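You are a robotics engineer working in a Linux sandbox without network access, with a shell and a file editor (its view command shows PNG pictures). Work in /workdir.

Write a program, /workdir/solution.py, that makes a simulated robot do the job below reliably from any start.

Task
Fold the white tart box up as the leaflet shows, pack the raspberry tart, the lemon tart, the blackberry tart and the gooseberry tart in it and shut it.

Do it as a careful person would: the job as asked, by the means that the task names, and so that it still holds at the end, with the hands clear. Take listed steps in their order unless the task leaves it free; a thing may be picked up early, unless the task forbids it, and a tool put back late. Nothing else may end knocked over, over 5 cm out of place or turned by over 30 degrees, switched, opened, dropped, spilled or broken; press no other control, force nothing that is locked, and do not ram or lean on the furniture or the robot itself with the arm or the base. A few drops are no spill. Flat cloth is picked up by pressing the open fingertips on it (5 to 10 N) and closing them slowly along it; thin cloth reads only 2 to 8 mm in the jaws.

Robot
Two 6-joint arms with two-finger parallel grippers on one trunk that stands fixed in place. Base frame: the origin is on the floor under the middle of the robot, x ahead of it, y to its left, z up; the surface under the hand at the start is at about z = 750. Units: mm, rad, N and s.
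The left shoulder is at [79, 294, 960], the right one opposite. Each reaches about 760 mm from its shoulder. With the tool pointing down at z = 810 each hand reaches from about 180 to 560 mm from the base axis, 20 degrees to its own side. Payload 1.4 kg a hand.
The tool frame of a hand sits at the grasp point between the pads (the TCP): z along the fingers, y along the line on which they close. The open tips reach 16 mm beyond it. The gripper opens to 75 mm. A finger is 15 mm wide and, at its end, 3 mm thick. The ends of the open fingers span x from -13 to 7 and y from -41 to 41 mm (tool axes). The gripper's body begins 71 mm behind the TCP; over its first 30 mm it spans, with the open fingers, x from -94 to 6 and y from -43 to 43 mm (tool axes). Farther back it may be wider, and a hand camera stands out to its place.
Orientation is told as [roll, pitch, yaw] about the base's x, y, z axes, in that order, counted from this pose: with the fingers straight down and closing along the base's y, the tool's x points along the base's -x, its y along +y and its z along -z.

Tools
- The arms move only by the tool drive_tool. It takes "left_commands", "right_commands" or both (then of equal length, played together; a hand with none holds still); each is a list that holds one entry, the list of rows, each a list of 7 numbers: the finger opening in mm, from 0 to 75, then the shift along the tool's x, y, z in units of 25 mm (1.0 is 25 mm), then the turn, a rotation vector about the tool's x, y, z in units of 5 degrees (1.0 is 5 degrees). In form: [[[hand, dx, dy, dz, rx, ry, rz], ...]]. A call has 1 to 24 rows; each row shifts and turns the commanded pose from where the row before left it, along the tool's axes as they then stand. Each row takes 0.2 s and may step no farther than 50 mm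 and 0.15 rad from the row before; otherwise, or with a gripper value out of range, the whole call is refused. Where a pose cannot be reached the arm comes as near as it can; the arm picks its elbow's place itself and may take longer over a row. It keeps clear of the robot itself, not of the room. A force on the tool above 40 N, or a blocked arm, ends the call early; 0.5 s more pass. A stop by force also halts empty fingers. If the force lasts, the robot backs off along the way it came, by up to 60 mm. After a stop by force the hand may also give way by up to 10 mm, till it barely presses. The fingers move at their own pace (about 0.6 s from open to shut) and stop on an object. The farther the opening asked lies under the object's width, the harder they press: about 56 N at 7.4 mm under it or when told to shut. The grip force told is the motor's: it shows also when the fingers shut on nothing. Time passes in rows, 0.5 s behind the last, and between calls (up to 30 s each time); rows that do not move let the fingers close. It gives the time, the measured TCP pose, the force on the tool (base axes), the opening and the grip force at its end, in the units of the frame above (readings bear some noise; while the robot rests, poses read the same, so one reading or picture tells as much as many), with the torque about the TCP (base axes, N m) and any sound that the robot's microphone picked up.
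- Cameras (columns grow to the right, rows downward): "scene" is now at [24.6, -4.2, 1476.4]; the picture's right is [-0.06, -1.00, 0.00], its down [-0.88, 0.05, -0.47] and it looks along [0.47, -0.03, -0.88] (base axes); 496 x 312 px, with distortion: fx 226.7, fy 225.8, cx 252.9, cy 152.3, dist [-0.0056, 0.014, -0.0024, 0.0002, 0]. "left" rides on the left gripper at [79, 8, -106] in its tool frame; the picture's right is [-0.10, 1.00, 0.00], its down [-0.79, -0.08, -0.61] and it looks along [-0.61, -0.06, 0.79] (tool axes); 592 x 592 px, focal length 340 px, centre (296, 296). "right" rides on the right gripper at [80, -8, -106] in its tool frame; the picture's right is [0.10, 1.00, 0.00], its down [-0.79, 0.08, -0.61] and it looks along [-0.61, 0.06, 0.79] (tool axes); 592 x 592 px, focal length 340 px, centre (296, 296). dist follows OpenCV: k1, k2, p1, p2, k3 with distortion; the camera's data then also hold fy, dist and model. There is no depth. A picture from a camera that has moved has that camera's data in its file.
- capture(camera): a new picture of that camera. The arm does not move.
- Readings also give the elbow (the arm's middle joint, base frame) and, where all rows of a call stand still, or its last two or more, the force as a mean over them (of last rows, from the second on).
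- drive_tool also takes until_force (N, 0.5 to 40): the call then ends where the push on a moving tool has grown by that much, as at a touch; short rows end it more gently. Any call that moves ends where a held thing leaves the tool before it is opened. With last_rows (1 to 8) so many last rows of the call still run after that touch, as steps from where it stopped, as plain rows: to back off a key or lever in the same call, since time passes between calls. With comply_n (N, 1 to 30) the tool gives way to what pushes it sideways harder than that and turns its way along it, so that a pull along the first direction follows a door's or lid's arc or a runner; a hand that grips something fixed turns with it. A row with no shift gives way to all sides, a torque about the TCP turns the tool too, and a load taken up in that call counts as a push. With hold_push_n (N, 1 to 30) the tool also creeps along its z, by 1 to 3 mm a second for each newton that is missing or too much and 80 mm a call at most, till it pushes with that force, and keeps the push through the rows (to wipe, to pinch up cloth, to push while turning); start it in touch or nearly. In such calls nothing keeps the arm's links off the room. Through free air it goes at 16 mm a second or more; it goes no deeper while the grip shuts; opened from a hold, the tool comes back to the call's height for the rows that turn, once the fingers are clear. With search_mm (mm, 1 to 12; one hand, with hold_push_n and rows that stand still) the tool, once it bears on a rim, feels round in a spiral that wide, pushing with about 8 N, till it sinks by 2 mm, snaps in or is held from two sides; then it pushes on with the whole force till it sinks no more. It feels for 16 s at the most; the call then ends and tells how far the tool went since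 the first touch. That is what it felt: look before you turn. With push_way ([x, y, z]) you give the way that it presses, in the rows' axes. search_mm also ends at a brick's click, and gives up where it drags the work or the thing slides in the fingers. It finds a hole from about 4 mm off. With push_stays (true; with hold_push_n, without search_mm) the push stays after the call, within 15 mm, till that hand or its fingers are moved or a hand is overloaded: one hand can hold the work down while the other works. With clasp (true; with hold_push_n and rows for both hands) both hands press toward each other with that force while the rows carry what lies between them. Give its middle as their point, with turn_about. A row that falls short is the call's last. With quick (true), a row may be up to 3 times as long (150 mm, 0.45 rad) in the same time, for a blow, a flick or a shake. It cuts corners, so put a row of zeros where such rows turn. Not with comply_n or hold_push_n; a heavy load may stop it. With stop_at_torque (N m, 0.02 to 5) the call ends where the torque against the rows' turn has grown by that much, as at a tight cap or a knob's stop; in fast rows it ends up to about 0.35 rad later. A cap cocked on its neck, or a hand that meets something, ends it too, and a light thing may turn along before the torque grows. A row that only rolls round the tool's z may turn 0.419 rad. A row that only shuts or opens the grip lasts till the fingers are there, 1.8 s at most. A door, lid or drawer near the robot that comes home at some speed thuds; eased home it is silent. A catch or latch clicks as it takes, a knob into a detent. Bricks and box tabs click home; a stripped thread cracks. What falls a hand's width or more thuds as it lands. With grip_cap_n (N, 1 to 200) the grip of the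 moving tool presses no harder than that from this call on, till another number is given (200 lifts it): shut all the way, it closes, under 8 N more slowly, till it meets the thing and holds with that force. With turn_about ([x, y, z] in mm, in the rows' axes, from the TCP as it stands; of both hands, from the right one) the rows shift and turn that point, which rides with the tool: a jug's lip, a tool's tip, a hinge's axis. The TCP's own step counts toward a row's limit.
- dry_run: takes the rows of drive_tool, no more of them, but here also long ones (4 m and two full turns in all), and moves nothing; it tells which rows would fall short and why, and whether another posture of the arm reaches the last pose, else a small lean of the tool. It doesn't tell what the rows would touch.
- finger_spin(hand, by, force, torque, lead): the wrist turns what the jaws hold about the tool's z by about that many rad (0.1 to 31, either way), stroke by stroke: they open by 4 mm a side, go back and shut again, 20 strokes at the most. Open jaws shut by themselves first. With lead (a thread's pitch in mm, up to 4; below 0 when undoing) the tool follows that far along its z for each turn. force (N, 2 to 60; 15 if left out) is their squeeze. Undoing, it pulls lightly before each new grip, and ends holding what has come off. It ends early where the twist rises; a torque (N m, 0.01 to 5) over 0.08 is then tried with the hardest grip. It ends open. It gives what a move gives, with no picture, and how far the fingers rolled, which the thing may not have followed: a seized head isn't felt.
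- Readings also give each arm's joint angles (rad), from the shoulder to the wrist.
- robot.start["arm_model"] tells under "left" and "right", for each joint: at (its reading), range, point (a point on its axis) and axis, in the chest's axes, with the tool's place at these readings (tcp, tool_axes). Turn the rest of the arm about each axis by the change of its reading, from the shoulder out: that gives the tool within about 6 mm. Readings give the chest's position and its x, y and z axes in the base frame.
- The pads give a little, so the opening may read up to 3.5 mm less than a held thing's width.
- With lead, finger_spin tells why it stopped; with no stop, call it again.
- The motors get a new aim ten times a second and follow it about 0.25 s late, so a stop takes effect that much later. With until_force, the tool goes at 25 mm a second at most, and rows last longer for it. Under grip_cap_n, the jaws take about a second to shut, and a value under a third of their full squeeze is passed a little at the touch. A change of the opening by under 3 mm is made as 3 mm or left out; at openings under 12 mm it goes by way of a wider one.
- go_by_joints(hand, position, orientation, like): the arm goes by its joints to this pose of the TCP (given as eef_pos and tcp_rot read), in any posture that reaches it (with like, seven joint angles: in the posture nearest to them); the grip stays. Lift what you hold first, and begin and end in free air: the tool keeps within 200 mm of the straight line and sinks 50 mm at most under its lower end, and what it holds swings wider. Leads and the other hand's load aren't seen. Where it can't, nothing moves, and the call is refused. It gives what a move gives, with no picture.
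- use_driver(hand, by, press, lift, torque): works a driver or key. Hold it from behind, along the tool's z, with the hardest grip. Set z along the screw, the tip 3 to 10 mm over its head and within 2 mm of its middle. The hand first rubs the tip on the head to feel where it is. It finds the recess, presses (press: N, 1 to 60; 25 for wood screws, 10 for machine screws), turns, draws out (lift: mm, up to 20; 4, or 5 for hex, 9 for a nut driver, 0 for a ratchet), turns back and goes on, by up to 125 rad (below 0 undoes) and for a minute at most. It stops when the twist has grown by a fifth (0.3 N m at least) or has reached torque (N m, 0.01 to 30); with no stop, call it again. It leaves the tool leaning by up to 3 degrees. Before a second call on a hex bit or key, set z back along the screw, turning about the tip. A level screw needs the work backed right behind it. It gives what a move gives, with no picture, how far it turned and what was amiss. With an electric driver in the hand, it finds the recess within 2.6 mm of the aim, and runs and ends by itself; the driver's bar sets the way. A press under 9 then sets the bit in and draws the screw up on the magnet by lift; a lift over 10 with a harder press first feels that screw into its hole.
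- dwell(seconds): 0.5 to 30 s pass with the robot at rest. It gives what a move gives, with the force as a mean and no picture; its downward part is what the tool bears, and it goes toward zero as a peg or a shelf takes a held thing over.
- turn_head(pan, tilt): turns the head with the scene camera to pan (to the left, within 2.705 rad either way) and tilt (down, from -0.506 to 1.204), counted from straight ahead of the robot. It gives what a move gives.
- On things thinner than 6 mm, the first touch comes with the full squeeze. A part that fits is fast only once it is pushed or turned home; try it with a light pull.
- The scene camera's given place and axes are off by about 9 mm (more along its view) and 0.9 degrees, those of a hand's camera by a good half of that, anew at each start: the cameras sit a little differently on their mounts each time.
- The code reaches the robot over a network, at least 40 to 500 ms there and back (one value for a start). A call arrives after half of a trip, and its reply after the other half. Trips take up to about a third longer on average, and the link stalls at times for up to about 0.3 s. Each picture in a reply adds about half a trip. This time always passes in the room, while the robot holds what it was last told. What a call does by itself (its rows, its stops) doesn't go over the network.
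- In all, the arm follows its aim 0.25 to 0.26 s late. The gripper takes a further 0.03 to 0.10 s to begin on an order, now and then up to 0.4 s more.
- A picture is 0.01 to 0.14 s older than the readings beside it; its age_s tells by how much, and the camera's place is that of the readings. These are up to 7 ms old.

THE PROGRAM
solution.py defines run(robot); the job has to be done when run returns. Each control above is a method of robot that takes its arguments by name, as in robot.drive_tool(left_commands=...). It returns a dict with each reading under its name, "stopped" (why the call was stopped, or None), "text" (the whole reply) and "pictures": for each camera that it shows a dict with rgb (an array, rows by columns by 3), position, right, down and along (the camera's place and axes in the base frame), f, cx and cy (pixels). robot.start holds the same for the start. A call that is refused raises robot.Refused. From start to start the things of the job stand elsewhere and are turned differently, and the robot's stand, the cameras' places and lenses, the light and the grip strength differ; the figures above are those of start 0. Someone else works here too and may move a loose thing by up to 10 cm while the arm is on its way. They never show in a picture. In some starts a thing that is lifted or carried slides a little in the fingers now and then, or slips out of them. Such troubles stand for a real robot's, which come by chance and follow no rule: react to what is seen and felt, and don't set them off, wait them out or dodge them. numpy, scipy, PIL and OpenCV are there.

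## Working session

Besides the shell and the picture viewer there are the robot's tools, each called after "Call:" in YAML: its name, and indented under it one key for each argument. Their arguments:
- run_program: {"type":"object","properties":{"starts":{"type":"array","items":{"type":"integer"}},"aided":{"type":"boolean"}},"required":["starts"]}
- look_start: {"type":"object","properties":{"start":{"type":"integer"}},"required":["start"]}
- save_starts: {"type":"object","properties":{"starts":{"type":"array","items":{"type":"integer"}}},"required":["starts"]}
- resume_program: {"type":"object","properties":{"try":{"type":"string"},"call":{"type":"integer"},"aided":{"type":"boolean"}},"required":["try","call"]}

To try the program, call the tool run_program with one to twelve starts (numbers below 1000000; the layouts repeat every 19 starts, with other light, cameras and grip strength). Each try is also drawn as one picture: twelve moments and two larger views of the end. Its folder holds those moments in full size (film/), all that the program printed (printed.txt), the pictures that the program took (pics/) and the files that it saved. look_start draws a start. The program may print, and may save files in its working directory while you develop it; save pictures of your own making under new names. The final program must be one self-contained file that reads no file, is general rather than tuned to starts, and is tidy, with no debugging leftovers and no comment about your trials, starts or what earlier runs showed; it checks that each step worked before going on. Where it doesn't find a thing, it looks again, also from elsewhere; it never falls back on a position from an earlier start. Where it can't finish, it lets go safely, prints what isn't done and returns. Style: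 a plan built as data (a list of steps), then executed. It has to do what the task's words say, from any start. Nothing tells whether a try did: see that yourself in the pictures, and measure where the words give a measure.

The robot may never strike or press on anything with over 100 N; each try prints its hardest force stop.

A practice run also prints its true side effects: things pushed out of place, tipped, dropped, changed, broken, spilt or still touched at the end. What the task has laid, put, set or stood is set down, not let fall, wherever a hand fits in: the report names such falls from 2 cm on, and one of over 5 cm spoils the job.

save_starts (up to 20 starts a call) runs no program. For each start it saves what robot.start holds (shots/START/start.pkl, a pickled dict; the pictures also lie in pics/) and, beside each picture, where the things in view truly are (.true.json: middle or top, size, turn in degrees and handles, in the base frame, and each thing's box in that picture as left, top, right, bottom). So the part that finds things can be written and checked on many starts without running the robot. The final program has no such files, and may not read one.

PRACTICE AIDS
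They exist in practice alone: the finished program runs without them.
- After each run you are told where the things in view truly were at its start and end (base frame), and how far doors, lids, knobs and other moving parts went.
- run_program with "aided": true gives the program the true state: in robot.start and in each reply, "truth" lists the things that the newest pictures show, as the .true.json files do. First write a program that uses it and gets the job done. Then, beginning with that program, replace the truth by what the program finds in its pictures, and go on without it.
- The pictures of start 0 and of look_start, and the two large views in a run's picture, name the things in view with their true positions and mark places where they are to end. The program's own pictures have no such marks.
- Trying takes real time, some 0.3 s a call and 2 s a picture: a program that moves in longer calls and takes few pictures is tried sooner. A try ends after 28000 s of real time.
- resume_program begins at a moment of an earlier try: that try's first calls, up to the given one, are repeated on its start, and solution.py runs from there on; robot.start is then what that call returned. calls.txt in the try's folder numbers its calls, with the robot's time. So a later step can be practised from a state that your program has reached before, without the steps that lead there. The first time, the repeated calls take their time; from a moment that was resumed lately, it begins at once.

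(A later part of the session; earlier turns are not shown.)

```bash
cd /workdir && cat fin/7_holds.py fin/9_plan.py
```

```text
# ---------------------------------------------------------------- holding and placing the box

GRIP_DEPTH = 27
ON_TABLE = np.array([(x, y, 0) for x, y in oblong(-90, 90, -120, 120)])
BASE = np.array([(x, y, 0) for x, y in oblong(-75, 75, -90, 70)])


class Grip:
    """A hold on a panel's faces: where along its crease, how far from it, the fingers' lean and which way round."""

    def __init__(self, name, along, depth, lean, flip):
        panel = PANELS[name]
        self.name, self.along, self.depth, self.lean, self.flip = name, along, depth, lean, flip
        self.tip = panel.hinge + panel.axis * along + panel.out * depth
        ahead, across = -panel.out * cos(lean) - panel.axis * sin(lean), EZ * flip
        self.rotation = np.c_[np.cross(across, ahead), across, ahead]

    def on(self, shape, width=0, press=0):
        return Pose(shape.point(self.name, self.tip), shape.places[self.name][0] @ self.rotation, width, -press * EZ)

    def around(self, shape, held, width):
        """Open jaws that stand as for the shape held, but with the panel as it is between them."""
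        panel = PANELS[self.name]
        middle = self.tip + panel.out * (panel.length - self.depth) / 2
        return self.on(held, width).but(shift=shape.point(self.name, middle) - held.point(self.name, middle))


def grips(name, alongs, leans, depth=GRIP_DEPTH):
    return [Grip(name, along, depth, lean, flip) for along, lean, flip in product(alongs, leans, (1, -1))]


def blend(first, last, share):
    return Shape({name: first[name] + (last[name] - first[name]) * share for name in PANELS})


def lid_laid_flat(shape):
    return shape.but(dict.fromkeys(HINGES, 0))


def grip_options(shape, candidates, stages, width, cost=0.0, hand="right"):
    """Ways to take a panel and lead it through the stages; each has the poses to come, to hold and to leave."""
    name = candidates[0].name
    paths = []
    for grip in candidates:
        around = grip.around(shape, stages[0], width)
        paths.append([around.back(55), around] + [grip.on(stage) for stage in stages] + [grip.on(stages[-1], 34).back(45)])
    balls = np.array([[pose.balls() for pose in path] for path in paths])
    coming = np.minimum(shape.gap(balls[:, :2]).min(1), shape.gap((balls[:, 0] + 2 * balls[:, 1]) / 3))
    holding = np.min([stage.gap(balls[:, 2 + i], family(name)) for i, stage in enumerate(stages)], 0)
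    return [Option(hand, cost + abs(grip.lean) % 90 / 25 + abs(grip.along) / 40 + max(0, 10 - before) + 2 * max(0, 3 - after),
                   path, (grip, stages))
            for grip, path, before, after in zip(candidates, paths, coming, holding) if before > 2 and after > -3]


def choose(rig, options, places=None):
    if not options:
        raise Trouble("there is no room for the hand")
    return options[rig.worth(places or [rig.box], options).min(0).argmax()]


def take(rig, option):
    """Takes hold of a panel, and checks that the card is in the jaws."""
    hand, grip, (hover, around, held), planned = option.hand, option.detail[0], option.poses[:3], rig.shape
    rig.travel(hand, hover)
    seen = rig.expect_box(hand)
    rig.arms[hand].offset = rig.arms[hand].offset - rig.box.rotation @ (grip.on(seen).tip - grip.on(planned).tip)
    rig.go(hand, hover, around, speed=10)
    rig.go(hand, around.but(width=20), around.but(width=20), around.toward(held, 0.3).but(width=14),
           around.toward(held, 0.6).but(width=0), held, speed=8, rest=4, cap=200)
    for squeeze in (45, 34):
        if rig.reply[hand + "_gripper_force"] < 30:
            rig.go(hand, held, rest=3, cap=squeeze)
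    if not 1.0 < rig.width(hand) < 6.0:
        raise Trouble(f"the {grip.name} is not in the jaws")
    rig.arms[hand].holding = True


def leave(rig, hand, pose, width=40):
    rig.go(hand, pose, speed=15)
    rig.arms[hand].holding = False
    rig.go(hand, pose.but(width=14), pose.but(width=width), pose.but(width=width), pose.but(width=width).back(55), speed=15)


def lead(rig, hand, grip, first, last, step, press=0):
    """Turns the panel in the jaws from one shape of the card to another."""
    count = int(abs(last[grip.name] - first[grip.name]) / step) + 2
    rig.go(hand, *(grip.on(blend(first, last, share), press=press) for share in np.linspace(0, 1, count)), speed=15)


def between(first, last, share):
    return Frame(*(first.values + (last.values - first.values) * share))


def carry(rig, hand, place):
    """Slides the box to a place by the wall that is in the jaws."""
    if place.distance(rig.box) > 1:
        held = rig.goal(hand).but(push=np.zeros(3))
        path = [held.seen_from(rig.box, between(rig.box, place, share)) for share in np.linspace(0.2, 1, 5)]
        rig.go(hand, *path, speed=12, spin=3, rest=1)
        rig.box = place


def free_space(rig, places, ground):
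    """How clear of other things the card lies at each place, and how far these points of it are on the table."""
    points = np.r_[rig.shape.edges()[0][::4], lid_laid_flat(rig.shape).edges()[0][2::4]]
    balls = np.array([np.c_[place.world(points), np.zeros(len(points))] for place in places])
    depth = rig.room.depth[rig.room.cells(np.array([place.world(ground) for place in places]))].min(1)
    return np.min([rig.room.gap(balls) - 8, body_gap(balls), depth], 0)


def best_place(rig, demands, hint, pull=0.02, ground=ON_TABLE):
    """A place for the box at which each list of options has a good one: where it is, or else near the hint."""
    if not all(demands):
        raise Trouble("there is no room for the hand")
    hint = Frame(*hint)
    places = [Frame(*(hint.values + change))
              for change in product(spread_of(120, 15), spread_of(175, 25), spread_of(40, 8))]
    space = free_space(rig, places, ground)
    losses = pull * np.array([place.distance(hint) for place in places]) + np.interp(space, (-100, 0, 12), (336, 12, 0))

    def worth(place):
        worths = [rig.worth([place], options).max() for options in demands]
        return min(worths) + 0.1 * (np.mean(worths) - min(worths))

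    def scraping(place):
        on_the_way = free_space(rig, [between(rig.box, place, share) for share in np.linspace(0, 1, 9)], ground)
        return 3 * max(0, min(on_the_way[0], on_the_way[-1], 6) - on_the_way.min())

    bound = min(AT_EASE - min(option.cost for option in options) for options in demands)
    off_table = max(0, -rig.room.depth[rig.room.cells(rig.box.world(ground))].min())
    best, top = rig.box, worth(rig.box) - pull * rig.box.distance(hint) - 3 * off_table + 5
    for i in np.argsort(losses)[:1500]:
        if bound - losses[i] <= top:
            break
        if (score := worth(places[i]) - losses[i]) > top and (score := score - scraping(places[i])) > top:
            best, top = places[i], score
    return best


def side_options(rig, sides, leans=range(-40, 41, 20)):
    """Ways to take the box by a side wall that stands."""
    depth, options = GRIP_DEPTH + 8 * bool(rig.packed), []
    for side in sides:
        if rig.shape[side] > 30:
            options += grip_options(rig.shape, grips(side, (-45, -20, 0, 20, 45), leans, depth),
                                    [rig.shape.but({side: 90})], 56, abs(rig.shape[side] - 90) / 10)
    return options


def let_side_go(rig, hand, grip):
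    """Opens the jaws on a side wall while they follow it to where it springs."""
    if rig.shape[grip.name] > 70:
        return leave(rig, hand, grip.on(rig.shape))
    rig.arms[hand].holding = False
    held, around = rig.goal(hand), grip.around(rig.shape, rig.shape.but({grip.name: 90}), 50)
    rig.go(hand, *(held.toward(around, share).but(width=width) for share, width in ((0.3, 0), (0.6, 6), (0.9, 10), (1, 14))),
           around, around, around.back(45), speed=15)


def bring(rig, place):
    """Moves the box to a place, with a new hold on the way if need be."""
    for _ in range(3):
        if place.distance(rig.box) < 20:
            return
        options = side_options(rig, SIDES)
        options += [option._replace(hand="left", cost=option.cost + 6) for option in options]
        for share in (1, 0.65, 0.35):
            goal = between(rig.box, place, share)
            option = choose(rig, options, [rig.box, goal])
            if rig.comfort([rig.box, goal], [option]).min() > 4:
                break
        rig.park(OTHER[option.hand])
        take(rig, option)
        carry(rig, option.hand, goal)
        let_side_go(rig, option.hand, option.detail[0])
        rig.inspect({})


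def arrange(rig, demands, hint, pull=0.02, ground=ON_TABLE):
    bring(rig, best_place(rig, demands, hint, pull, ground))


def take_side_to(rig, options, hint, pull=0.02):
    """Takes a side wall and slides the box by it to where the option goes well; gives that option."""
    place = best_place(rig, [options], hint, pull)
    there = rig.worth([place], options)[0]
    here = rig.worth([rig.box], [option._replace(poses=option.poses[:3]) for option in options])[0]
    if np.minimum(here, there).max() < min(there.max() - 4, 8):
        bring(rig, place)
        here = rig.worth([rig.box], [option._replace(poses=option.poses[:3]) for option in options])[0]
    option = options[np.minimum(here, there).argmax()]
    rig.park(OTHER[option.hand])
    take(rig, option)
    carry(rig, option.hand, place)
    return option


def beside(rig, options, busy, part=slice(None), place=None):
    """The options, burdened by how near they come to the other arm while that goes through the option busy."""
    theirs = rig.arm_balls(busy, place).reshape(-1, 4)
    return [option._replace(cost=option.cost + max(0, 45 - gap_between(rig.arm_balls(option, place)[part], theirs).min()))
            for option in options]


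def pin(rig, option, force):
    """Holds the card down with the finger tips."""
    hover, spot = option.poses
    if np.linalg.norm(rig.goal(option.hand).tip - spot.tip) > 12 or not rig.goal(option.hand).push.any():
        unpin(rig, option.hand)
        rig.travel(option.hand, hover)
        rig.go(option.hand, spot.but(shift=15 * EZ), speed=15)
        rig.go(option.hand, spot, spot.but(push=-force * EZ), speed=6, rest=1)


def unpin(rig, hand, lift=45):
    if rig.goal(hand).push.any():
        pose = rig.goal(hand).but(push=np.zeros(3))
        rig.go(hand, pose, pose.but(shift=lift * EZ), speed=12)
# ---------------------------------------------------------------- the plan

# wanted: the least angles that creases must keep for the step to count; moved: the creases that it may leave anywhere;
# look: how to see what a failed attempt has left, if the usual way does not serve.
Step = namedtuple("Step", "name action arguments wanted moved look", defaults=[(), {}, (), None])
EARS = ("far front ear", "far back ear", "near back ear", "near front ear")
PLAN = [
    Step("find the blank and the tarts", find_things),
    Step("learn the arms' errors", calibrate),
    Step("stand one side up", stand_sides, (1,), moved=SIDES),
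    Step("stand the other side up", stand_sides, (2,), moved=SIDES),
    Step("turn the four ears in", fold_ears, (EARS,), dict.fromkeys(EARS, 60)),
    Step("raise the front wall", tip_box, ("front wall", 78, 96, 35, (390, -275, 5)), {"front wall": 24}),
    Step("lock the inner wall", hem, moved=("front wall", "wall top", "inner wall")),
    Step("raise the back wall", raise_back_wall, (), {"back wall": 18}),
    *(Step(f"start the {name}", start_wing, (name,), {name: 48}) for name in WINGS),
    *(Step(f"press the {name} in", press_wing, (name,), {name: 92}, HINGES) for name in WINGS),
    Step("fold the flap in", fold_flap, ("flap", 96, SHUTTING_PLACE), {"flap": 44}),
    Step("set the box ready", make_ready),
    *(Step(f"pack the {name} tart", pack, (name,)) for name in FILLINGS),
    Step("see that all four are in", check_tarts),
    Step("shut the lid", shut_lid, look=see_lid),
]


def let_go(rig):
    """Opens the hands where they are and draws them back into free air."""
    for hand, arm in rig.arms.items():
        arm.holding = False
        if not rig.is_parked(hand):
            with suppress(Trouble):
                pose = rig.where(hand)
                wide = pose.but(width=min(max(pose.width + 14, 60), 75))
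                rig.go(hand, pose.but(width=pose.width + 14), wide, rest=3, cap=200)
                rig.go(hand, wide.back(45), wide.back(45).but(shift=25 * EZ), speed=10)


def recover(rig, step):
    """Lets go and looks how things stand; says whether that has become clear."""
    let_go(rig)
    names = [name for name in (*step.wanted, *step.moved) if name not in SIDES + EARS or rig.shape[name] < 77]
    unsure = {name: (-22 if name in EARS else 0, 102) for name in names}
    with suppress(Trouble):
        if step.look:
            step.look(rig)
        elif rig.tints:
            rig.survey(unsure)
            rig.inspect(unsure, 20, 6)
        return True
    return False


def carry_out(rig, step):
    """Tries a step until it is seen to have worked; says whether it has."""
    for attempt in range(5):
        rig.attempt = attempt
        try:
            step.action(rig, *step.arguments)
        except Trouble as trouble:
            print(f"{step.name}: {trouble}")
            if not (recover(rig, step) and step.wanted):
                continue
        if all(rig.shape[name] >= least - 2 * attempt for name, least in step.wanted.items()):
            return True
    return False


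def run(robot):
    rig = Rig(robot)
    for i, step in enumerate(PLAN):
        if not carry_out(rig, step):
            let_go(rig)
            print("Not done:", "; ".join(rest.name for rest in PLAN[i:]))
            break
    else:
        print("The box is folded, packed and shut.")
    with suppress(Trouble):
        rig.park(*HANDS)
```

```bash
cd /workdir && sed -n 1,420p fin/8_steps.py
```

```text
# ---------------------------------------------------------------- getting ready


def find_tarts(rig, view):
    """Finds the baking sheet and the tarts that are not packed yet in the head's picture."""
    discs = [disc for disc in find_discs(view, np.array([420, 0]), 450, TABLE + RIM, 0.26)
             if rig.room.depth[rig.room.cells(disc.middle)] > -20]

    def tarts_round(middle):
        near = [disc for disc in discs if np.linalg.norm(disc.middle - middle) < 85]
        return sum(max((likeness(disc, name) for disc in near), default=0) for name in FILLINGS)

    if rig.sheet is None:
        if not discs:
            raise Trouble("there are no tarts to be seen")
        middles = [(one.middle + other.middle) / 2 for one, other in product(discs, discs)]
        rig.sheet, rig.tarts = rig.room.find_sheet(view, Frame(*max(middles, key=tarts_round)[:2], 0)), {}
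    seen = name_tarts(discs, dict.fromkeys(FILLINGS, rig.sheet.origin) | rig.all_tarts())
    rig.tarts |= {name: middle for name, middle in seen.items() if name not in rig.packed}
    rig.sort_things()


def find_things(rig):
    """Finds the flat blank, the table and the tarts."""
    rig.park(*HANDS)
    for pan, swing in ((-0.1, 60), (-0.35, 180), (0.15, 180)):
        rig.call("turn_head", pan=pan, tilt=1.1)
        rig.room = rig.eye = rig.sheet = None
        with suppress(Trouble):
            find_tarts(rig, rig.survey(reach=260, swing=swing))
            if len(rig.tarts) == len(FILLINGS):
                return
    raise Trouble("the blank and the four tarts are not all to be seen")


def viewpoints(rig, hand):
    """Six poses, all turned differently, from which a hand's camera sees the flat blank."""
    chance, foot = np.random.default_rng(1), rig.box.local(rig.arms[hand].chain.points[0])
    for spin in np.linspace(-80, 80, 6):
        options = []
        for x, y, lean, pitch, roll, slant, far in chance.uniform((-70, -170, 0, -10, -20, 17, 190),
                                                                 (70, 150, 25, 15, 20, 40, 320), (60, 7)):
            facing = np.degrees(np.arctan2(y - foot[1], x - foot[0]))
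            rotation = attitude(facing, lean) @ DOWN @ about(EZ, spin) @ about(EX, roll) @ attitude(0, pitch)
            tip = np.array([x, y, 0]) - rotation @ (far * np.array([-sin(slant), 0, cos(slant)]) + CAMERA)
            if tip[2] > 55:
                options.append(Option(hand, far / 100, [Pose(tip, rotation, 75)]))
        best = options[(np.minimum(rig.comfort([rig.box], options, 35)[0], 30) - [one.cost for one in options]).argmax()]
        yield best.poses[0]


def calibrate(rig):
    """Learns where the hands and cameras truly are, from pictures of the flat blank."""
    rig.eye = None
    rig.survey()
    guess = rig.box
    for hand in HANDS[::-1]:
        arm, pictures = rig.arms[hand], []
        arm.sightings, tints = [], []
        for pose in viewpoints(rig, hand):
            rig.travel(hand, pose)
            view = rig.view(hand)
            pictures.append(view.rgb)
            view.spread = np.repeat([0.05, 12.0], 3)
            fit = align(view, guess, rig.shape, 60, 12)
            view.pose, view.spread = fit.pose, np.repeat([0.1, 30.0], 3)
            fit = Fit(view, fit.box, rig.shape, [0.01] * 3).refine(4, 2, 2)
            if fit.share > 0.75 and fit.length > 250:
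                arm.add_sighting(arm.joints(rig.reply), fit)
                tints.append((view.wood, view.white))
        pixels = find_finger_tips(pictures)
        arm.tips = None if pixels is None else ((view.focal, view.centre), pixels, rig.width(hand))
        rig.park(hand)
        if len(arm.sightings) < 3:
            raise Trouble(f"the {hand} hand has seen too little of the blank")
        rig.tints[hand] = np.median(tints, 0)
    view = rig.survey()
    if rig.box.distance(guess) > 8:
        raise Trouble("the blank has moved")
    rig.box = fit_errors(list(rig.arms.values()), guess)
    view.spread = np.repeat([0.02, 12.0], 3)
    rig.eye = Fit(view, rig.box, rig.shape, [0.01] * 3).refine(30, 20, 12, 7, 4, 4).pose
    find_tarts(rig, rig.survey(reach=10, swing=2))


# ---------------------------------------------------------------- the sides


class Pinch:
    """A hand over a flat side wall, with one finger on the base and the other beyond the wall's edge."""

    def __init__(self, grip):
        panel = PANELS[grip.name]
        self.grip, self.out, self.axis, self.length = grip, panel.out, panel.axis, panel.length
        self.hinge = panel.hinge + panel.axis * grip.along + EZ * CARD / 2
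        self.rotation = grip.on(Shape({grip.name: 90})).rotation

    def pose(self, inside, roll, width, height=0, press=0, jaws=None):
        """The inner tip stands so far inside the crease, and the hand is rolled about it."""
        tilt = about(self.axis, roll)
        return Pose(self.hinge - inside * self.out + height * EZ + tilt @ self.out * width / 2, tilt @ self.rotation,
                    width if jaws is None else jaws, -press * EZ)

    def span(self, inside, angle, overlap, length=None):
        """Roll and opening for the wall at this angle, with its edge (or a point nearer) so far up the outer finger."""
        x, z = np.array([cos(angle), sin(angle)]) * (length or self.length) + (inside, 0)
        width = np.sqrt(x * x + z * z - overlap * overlap)
        return np.degrees(np.arctan2(z, x) - np.arctan2(overlap, width)), width

    def biting(self, angle, overlap, width=None, out=0, jaws=0):
        """The upright hand with the wall's edge so far up its outer finger."""
        width = overlap / np.tan(np.radians(angle)) + CARD / sin(angle) if width is None else width
        edge = self.hinge + self.out * (self.length * cos(angle) + CARD / 2 * sin(angle))
        return Pose(edge + self.out * (out - width / 2) + EZ * (self.length * sin(angle) - CARD - overlap), self.rotation, jaws)


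def pinch_options(rig, sides):
    options = []
    for side in sides:
        for grip in grips(side, (-45, -22, 0, 22, 45), (-12, 0, 12)):
            pinch = Pinch(grip)
            poses = [pinch.pose(20, 0, 75, 30), pinch.pose(20, -2, 75), pinch.pose(14, 34, 58),
                     grip.around(Shape({side: 50}), Shape({side: 90}), 50).back(45)]
            if min(rig.shape.but({side: 0}).gap(pose.balls()[8:], family(side)) for pose in poses) > 3:
                cost = abs(grip.along) / 10 + abs(grip.lean) / 2
                options += [Option(hand, cost + (hand == "left") * 2, poses, pinch) for hand in HANDS]
    return options


def nick(rig, hand, pinch, angle):
    """Pinches a wall by its edge and rolls the hand, so that the crease keeps a first bend."""
    flat, press = angle < 5, 14
    roll, overlap, squeeze = (-2.2, 0, 13) if flat else (-0.5, pinch.length * sin(angle) + 0.5, 8)
    top = 38 + 1.2 * angle
    rig.go(hand, pinch.pose(20, roll, 75, 6), speed=6, rest=2)
    rig.glance(hand, 12, 3)
    rig.go(hand, pinch.pose(20, roll, 75, 5), rest=1)
    rig.settle(hand)
    rig.go(hand, pinch.pose(20, roll, 75), pinch.pose(20, roll, 75, press=press), speed=3, rest=2)
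    press += np.clip(0.6 * (22 - rig.reply[hand + "_contact_force"][2]), -4, 6)
    closing = [pinch.pose(20 + flat * (width - 75) / 4, roll, width, press=press) for width in (72, 69, *range(68, 59, -1))]
    rig.go(hand, *closing[:2], speed=99, cap=200)
    rig.go(hand, *(pose.but(width=0) for pose in closing[2:]), speed=99, rest=2, cap=squeeze)
    width = rig.width(hand)
    inside = width - pinch.length * cos(angle)
    if inside > 5:
        path = [pinch.pose(inside, early, width, 0, press, 0) for early in np.arange(roll, 3, 0.6)]
        path += [pinch.pose(inside, *pinch.span(inside, now, overlap), 0, press, 0) for now in np.arange(angle + 6, top + 1, 2)]
        rig.go(hand, *path, speed=99, rest=20)
        roll = pinch.span(inside, top, overlap)[0]
    inside = max(inside, 5)
    opening = np.linspace(rig.width(hand), 75, 5)[1:]
    rig.go(hand, *(pinch.pose(inside, roll, width, press=8) for width in opening), speed=99, cap=200)
    rig.go(hand, pinch.pose(inside, roll, 75), pinch.pose(inside, roll, 75, 8), pinch.pose(inside, 0, 75, 8),
           pinch.pose(20, 0, 75, 30), spin=5)
    rig.shape = rig.shape.but({pinch.grip.name: rest_after(top)})


def bite(rig, hand, pinch, angle):
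    """Shuts the upright jaws on a wall that stands up a little, which draws it upright between them."""
    overlap, grip = pinch.length * sin(angle) - 4, pinch.grip
    width = overlap / np.tan(np.radians(angle)) + CARD / sin(angle)
    rig.go(hand, pinch.biting(angle, overlap, 75, 10, 75), speed=5, rest=1)
    rig.go(hand, pinch.biting(angle, overlap, width + 6, 3, width + 6), speed=4, rest=2, cap=200)
    angles = [angle, angle, *np.arange(angle, 88.1, 2 if angle < 30 else 4)]
    rig.go(hand, *(pinch.biting(now, overlap) for now in angles), speed=99)
    rig.pause(4)
    rig.shape = rig.shape.but({grip.name: 50 if rig.width(hand) > 1 else angle})
    let_side_go(rig, hand, Grip(grip.name, grip.along, pinch.length - overlap, grip.lean, grip.flip))


def raise_side(rig, sides):
    """Brings the handiest of these side walls a stage further up."""
    options = pinch_options(rig, sides)
    if max(rig.shape[side] for side in SIDES) > 35:
        ground = np.r_[ON_TABLE * [1, 0.8, 1], [PANELS[sides[0]].out * 150]]
        arrange(rig, [options], (385, -225, -10), ground=ground)
    for i, option in enumerate(options):
        pinch = option.detail
        depth = rig.room.depth[rig.room.cells(rig.box.world(pinch.hinge + 57 * pinch.out))]
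        options[i] = option._replace(cost=option.cost + 2 * max(0, 5 - depth) - rig.shape[pinch.grip.name])
    hand, _, poses, pinch = choose(rig, options)
    side = pinch.grip.name
    rig.park(OTHER[hand])
    rig.travel(hand, poses[0])
    rig.sight(hand)
    (bite if rig.shape[side] > 14.5 else nick)(rig, hand, pinch, rig.shape[side])
    rig.inspect({side: (0, 64)})


def fold_side(rig, side):
    """Folds a side wall far over, so that it springs back upright."""
    stages = [rig.shape.but({side: angle}) for angle in (90, 120, 150, 88)]
    options = grip_options(rig.shape, grips(side, (-45, -20, 0, 20, 45), range(-40, 41, 10), 28), stages, 56)
    option = take_side_to(rig, options, (385, -230, -10) if side == "far side" else (360, -215, -20))
    hand, grip = option.hand, option.detail[0]
    lead(rig, hand, grip, stages[0], stages[2], 4, press=4)
    rig.pause(8)
    lead(rig, hand, grip, stages[2], stages[3], 7, press=2)
    leave(rig, hand, grip.on(stages[3]))
    rig.shape = rig.shape.but({side: 87} | dict.fromkeys(family(side)[1:], -14))
    rig.inspect({side: (44, 100)})


def stand_sides(rig, count):
    """Works on the side walls until so many of them stand."""
    for _ in range(10):
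        low = sorted((side for side in SIDES if rig.shape[side] < 80), key=lambda side: -rig.shape[side])
        if len(low) <= len(SIDES) - count:
            return
        if rig.shape[low[0]] > 35:
            fold_side(rig, low[0])
        else:
            raise_side(rig, low)
    raise Trouble("the side wall does not stay up")


def ear_options(rig, ear):
    """Holds on an ear from above. Where the fingers widen toward the crease, they keep farther from it."""
    side, up = PANELS[ear].parent, PANELS[ear].axis @ PANELS[PANELS[ear].parent].out
    top, depth, lean = (140, 35, 90) if "front" in ear else (149, 39, 80)
    stages = [rig.shape.but({side: 90, ear: angle}) for angle in (max(0, rig.shape[ear]), 45, 90, top, rest_after(top))]
    holds = [Grip(ear, 8 * up, 33, 90 * up, up), Grip(ear, 8 * up, depth, lean * up, -up)]
    return grip_options(rig.shape, holds, stages, 50)


def fold_ears(rig, ears):
    """Turns the ears in while the left hand keeps the blank from spinning."""
    ears, pins, hint = [ear for ear in ears if rig.shape[ear] < 60], [], (390, -260, 0)
    for x, heading, lean, roll in product((-55, 0, 55), range(45, 151, 15), (30, 45, 53), (90, 270)):
        spot = Pose((x, 174, 4.5), about(EZ, heading) @ about(EY, lean) @ attitude(roll))
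        pins.append(Option("left", abs(x) / 30 + (lean > 50), [spot.but(shift=40 * EZ), spot]))
    holds = [ear_options(rig, ear) for ear in ears]
    helpers = [beside(rig, pins, choose(rig, options, [Frame(*hint)]), place=Frame(*hint)) for options in holds]
    arrange(rig, holds + helpers, hint)
    pinned = None
    for ear in ears:
        option = choose(rig, ear_options(rig, ear))
        grip, stages = option.detail
        spot = choose(rig, beside(rig, [one._replace(cost=-6) if one.poses is pinned else one for one in pins], option))
        if spot.poses is not pinned:
            rig.park("right")
            unpin(rig, "left")
            pin(rig, spot, 8)
            pinned = spot.poses
        take(rig, option)
        lead(rig, "right", grip, stages[0], stages[3], 5.5)
        rig.pause(7)
        lead(rig, "right", grip, stages[3], stages[4], 6)
        leave(rig, "right", grip.on(stages[4]), 30)
        rig.shape = rig.shape.but({ear: stages[4][ear]})
    unpin(rig, "left")
    rig.inspect(dict.fromkeys(ears, (-14, 14)))


# ---------------------------------------------------------------- the front and back walls


def tipping(first, wall, top):
    """The hand's way as it tips the box. It bears down only once it is over the wall, lest the box turn in the jaws."""
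    panel, poses = PANELS[wall], []
    for share in np.linspace(0, 1, top // 5 + 1):
        tilt = about(panel.axis, -top * share)
        lift, press = np.interp(share, (0, 0.1, 0.55, 0.8), (0, 7, 7, 0)), np.interp(share, (0.7, 0.95), (0, 6))
        poses.append(Pose(panel.hinge + tilt @ (first.tip - panel.hinge) + lift * EZ, tilt @ first.rotation, 0, -press * EZ))
    return poses


def tip_box(rig, wall, top, side_angle, rest, hint):
    """Creases a wall by tipping the box onto it against the table."""
    options, lying = [], Shape({name: rig.shape[name] for name in family("lid")[1:]})
    for option in side_options(rig, ["near side"], range(-50, 51, 5)):
        grip = option.detail[0]
        path = tipping(grip.on(rig.shape.but({"near side": side_angle})), wall, top)
        lever = (PANELS[wall].hinge - path[0].tip) @ PANELS[wall].out
        if lever < 75 and lying.gap(path[-1].balls()) > 4:
            options.append(Option(option.hand, option.cost + (lever - 45) / 4,
                                  option.poses[:3] + path[3::3] + path[-1:], (grip, path)))
    hand, _, _, (grip, path) = take_side_to(rig, options, hint, 0.04)
    rig.go(hand, path[0], spin=3)
    rig.go(hand, *path[:len(path) // 2], spin=4, speed=10)
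    rig.go(hand, *path[len(path) // 2:], spin=4, speed=10)
    rig.pause(8)
    rig.go(hand, *path[::-1], spin=5, speed=15)
    leave(rig, hand, grip.on(rig.shape))
    rig.shape = rig.shape.but({wall: rest})
    rig.inspect({wall: (0, 60)})


def on_inner_wall(wall, top, inner, depth):
    """A point on the outside of the inner wall, and the way into it, with the three front creases at these angles."""
    shape = Shape({"front wall": wall, "wall top": top, "inner wall": inner})
    return shape.point("inner wall", (0, PANELS["inner wall"].hinge[1] + depth, 0)), shape.places["inner wall"][0][:, 2]


def hemming(slope):
    """The left hand with its fingers pointing down and by slope toward the box's back."""
    return about(EX, -slope) @ attitude(0, 22)


def softening(wall):
    """The shut fingers raise the front wall, bend the wall top over the ears and draw it back to bend it further."""
    poses = []
    for *place, slope, force, down in (
            (wall - 10, 0, 0, 22, 50, 0, 0), (wall + 8, 1, 1, 24, 50, 1, 0), (68, 3, 3, 28, 50, 2, 0),
            (90, 6, 5, 30, 50, 2, 0), (90, 32, 10, 30, 45, 2, 0), (88, 58, 12, 28, 40, 2, 0), (80, 80, 10, 26, 35, 0, 4),
            (65, 95, 7, 26, 35, 0, 5), (50, 106, 4, 26, 35, 0, 6), (38, 114, 2, 26, 35, 0, 6)):
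        spot, inward = on_inner_wall(*place)
        poses.append(Pose(spot - 2 * inward, hemming(slope), 0, force * inward - down * EZ))
    return [poses[0].but(shift=(0, 35, 60)), poses[0].but(shift=(0, 30, 12))] + poses


def closing():
    """The lower finger stands the front wall up; only then the upper one turns the inner wall down past the ears."""
    def pose(y, z, slope, width, force):
        return Pose((0, y, z) - hemming(slope)[:, 1] * width / 2, hemming(slope), width, -force * EY)

    poses = [pose(*row) for row in ((175, 34, 60, 50, 0), (145, 27, 60, 50, 0), (112, 29, 60, 50, 1), (93, 31, 58, 50, 2))]
    for top, inner, depth, height in ((64, 2, 28, 31), (78, 3, 28, 31), (90, 8, 28, 30), (90, 32, 32, 24), (90, 58, 39, 16)):
        _, inside, above = on_inner_wall(90, top, inner, depth)[0] - (0, 93, height)
        poses.append(pose(93, height, np.degrees(np.arctan2(above, -inside)), np.hypot(inside, above), 1.5))
    return poses


def seat_tabs(rig, pinched):
    """Pinches the double wall. Rolling the jaws one way lifts the tabs over the base, and the other way sinks them."""
    rig.go("left", pinched, speed=2)
    rig.go("left", pinched.but(width=0), rest=4)
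    for slope in (4, 12):
        if rig.width("left") > 13:
            rig.go("left", Pose(pinched.tip, hemming(slope)), spin=3, rest=3)
    doubled = rig.width("left") < 15
    rig.go("left", Pose(pinched.tip, hemming(-6)), spin=3, rest=10)
    for squeeze, lower in ((25, 0), (15, 0), (10, 1), (7, 2), (4, 3)):
        rig.go("left", pinched.but(width=0, shift=-lower * EZ), rest=5, cap=squeeze)
    rig.go("left", pinched.but(width=16, shift=-lower * EZ), rest=2, cap=200)
    rig.go("left", pinched.but(width=60), rest=2)
    rig.go("left", pinched.but(width=60, shift=58 * EZ), speed=12)
    if doubled and rig.clicks < 2:
        top = pinched.but(tip=(0, 88, 51), width=4)
        rig.go("left", top.but(shift=12 * EZ), rest=3)
        rig.go("left", top, *(top.but(push=(0, sideways, -10)) for sideways in (0, 3, -3, 3, 0)), top, speed=4)
    rig.go("left", pinched.but(width=60, shift=83 * EZ), speed=12)


def hem(rig):
    """Turns the wall top and the inner wall over the ears and pinches them down until both tabs click."""
    soften, close = softening(min(rig.shape["front wall"], 50)), closing()
    pinched = Pose((0, 88, 16), hemming(-3), 12)
    work = Option("left", 0, soften + close + [pinched, pinched.but(shift=70 * EZ)])
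    spots = [Pose((0, y, CARD), about(EX, lean) @ attitude(yaw))
             for y, yaw, lean in product((-45, -25), range(0, 360, 45), (0, 15, 30))]
    pins = [Option("right", 40 * (1 + spot.rotation[2, 2]), [spot.but(shift=75 * EZ), spot])
            for spot in spots if rig.shape.gap(spot.balls()[6:], ["base"]) > 10]
    arrange(rig, [[work], pins], (380, -185, -10), 0.08)
    rig.park("left")
    pin(rig, choose(rig, beside(rig, pins, work)), 12)
    if rig.shape["front wall"] > 75:
        rig.travel("left", pinched.but(width=50, shift=60 * EZ))
        rig.go("left", pinched.but(width=50), speed=8, cap=200)
    else:
        if rig.shape["wall top"] < 35:
            rig.travel("left", soften[0])
            rig.go("left", *soften[1:3], speed=8, cap=200)
            rig.go("left", *soften[3:], speed=4)
            rig.pause(7)
            free = soften[-1].but(push=np.zeros(3))
            rig.go("left", free, free.but(shift=(0, 15, 25)), free.but(shift=(0, 45, 40)), speed=6)
            rig.shape = rig.shape.but({"front wall": 44, "wall top": 66})
            rig.go("left", close[0].but(shift=15 * EZ), close[0], speed=12)
        else:
            rig.travel("left", close[0])
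        rig.go("left", close[1], speed=8, cap=200)
        rig.go("left", *close[2:4], speed=4)
        rig.go("left", *close[4:], speed=3, spin=3)
        rig.pause(2)
    rig.shape = rig.shape.but(dict.fromkeys(("front wall", "far front ear", "near front ear", *SIDES), 89.5)
                              | {"wall top": 81, "inner wall": 99})
    seat_tabs(rig, pinched)
    unpin(rig, "right", 80)
    if rig.clicks < 2:
        raise Trouble("the tabs have not both clicked")


# ---------------------------------------------------------------- the lid's wings and flap

WINGS = {"near wing": (410, -170, 12), "far wing": (410, -150, -70)}
WING_PIN = 45


def raise_back_wall(rig):
    tip_box(rig, "back wall", 90, 90, 30, (380, -100, -10))


def fold_flap(rig, name, top, hint):
    """Takes a wing or the flap by its faces, in the air, and turns it to the angle top."""
    shape, options = rig.shape, []
    toward_flap = np.sign(PANELS[name].axis @ -EY)
    alongs = [toward_flap * along for along in (-30, -5, 20, 40)] if toward_flap else (-45, 0, 45)
    candidates = grips(name, alongs, range(-60, 61, 12), 18)
    for ahead, raised in product((0, 15, 30), (-8, 0, 15, 30)):
        first = shape.but({name: shape[name] + ahead})
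        last = shape.but({name: top + 4, "back wall": shape["back wall"] + raised})
        stages = [first, blend(first, last, 0.5), last, shape.but({name: max(rest_after(top), first[name])})]
        options += grip_options(shape, candidates, stages, 72, ahead / 8 + abs(raised) / 6)
    arrange(rig, [options], hint, 0.015, BASE)
    option = choose(rig, options)
    grip, stages = option.detail
    rig.park("left")
    take(rig, option)
    lead(rig, "right", grip, stages[0], stages[2], 5)
    rig.pause(8)
    lead(rig, "right", grip, stages[2], stages[3], 7)
    leave(rig, "right", grip.on(stages[3]), 30)
    rig.shape = rig.shape.but({name: rest_after(top)})
    rig.inspect({name: (0, 110)})


def start_wing(rig, name):
    fold_flap(rig, name, 116, WINGS[name])
```

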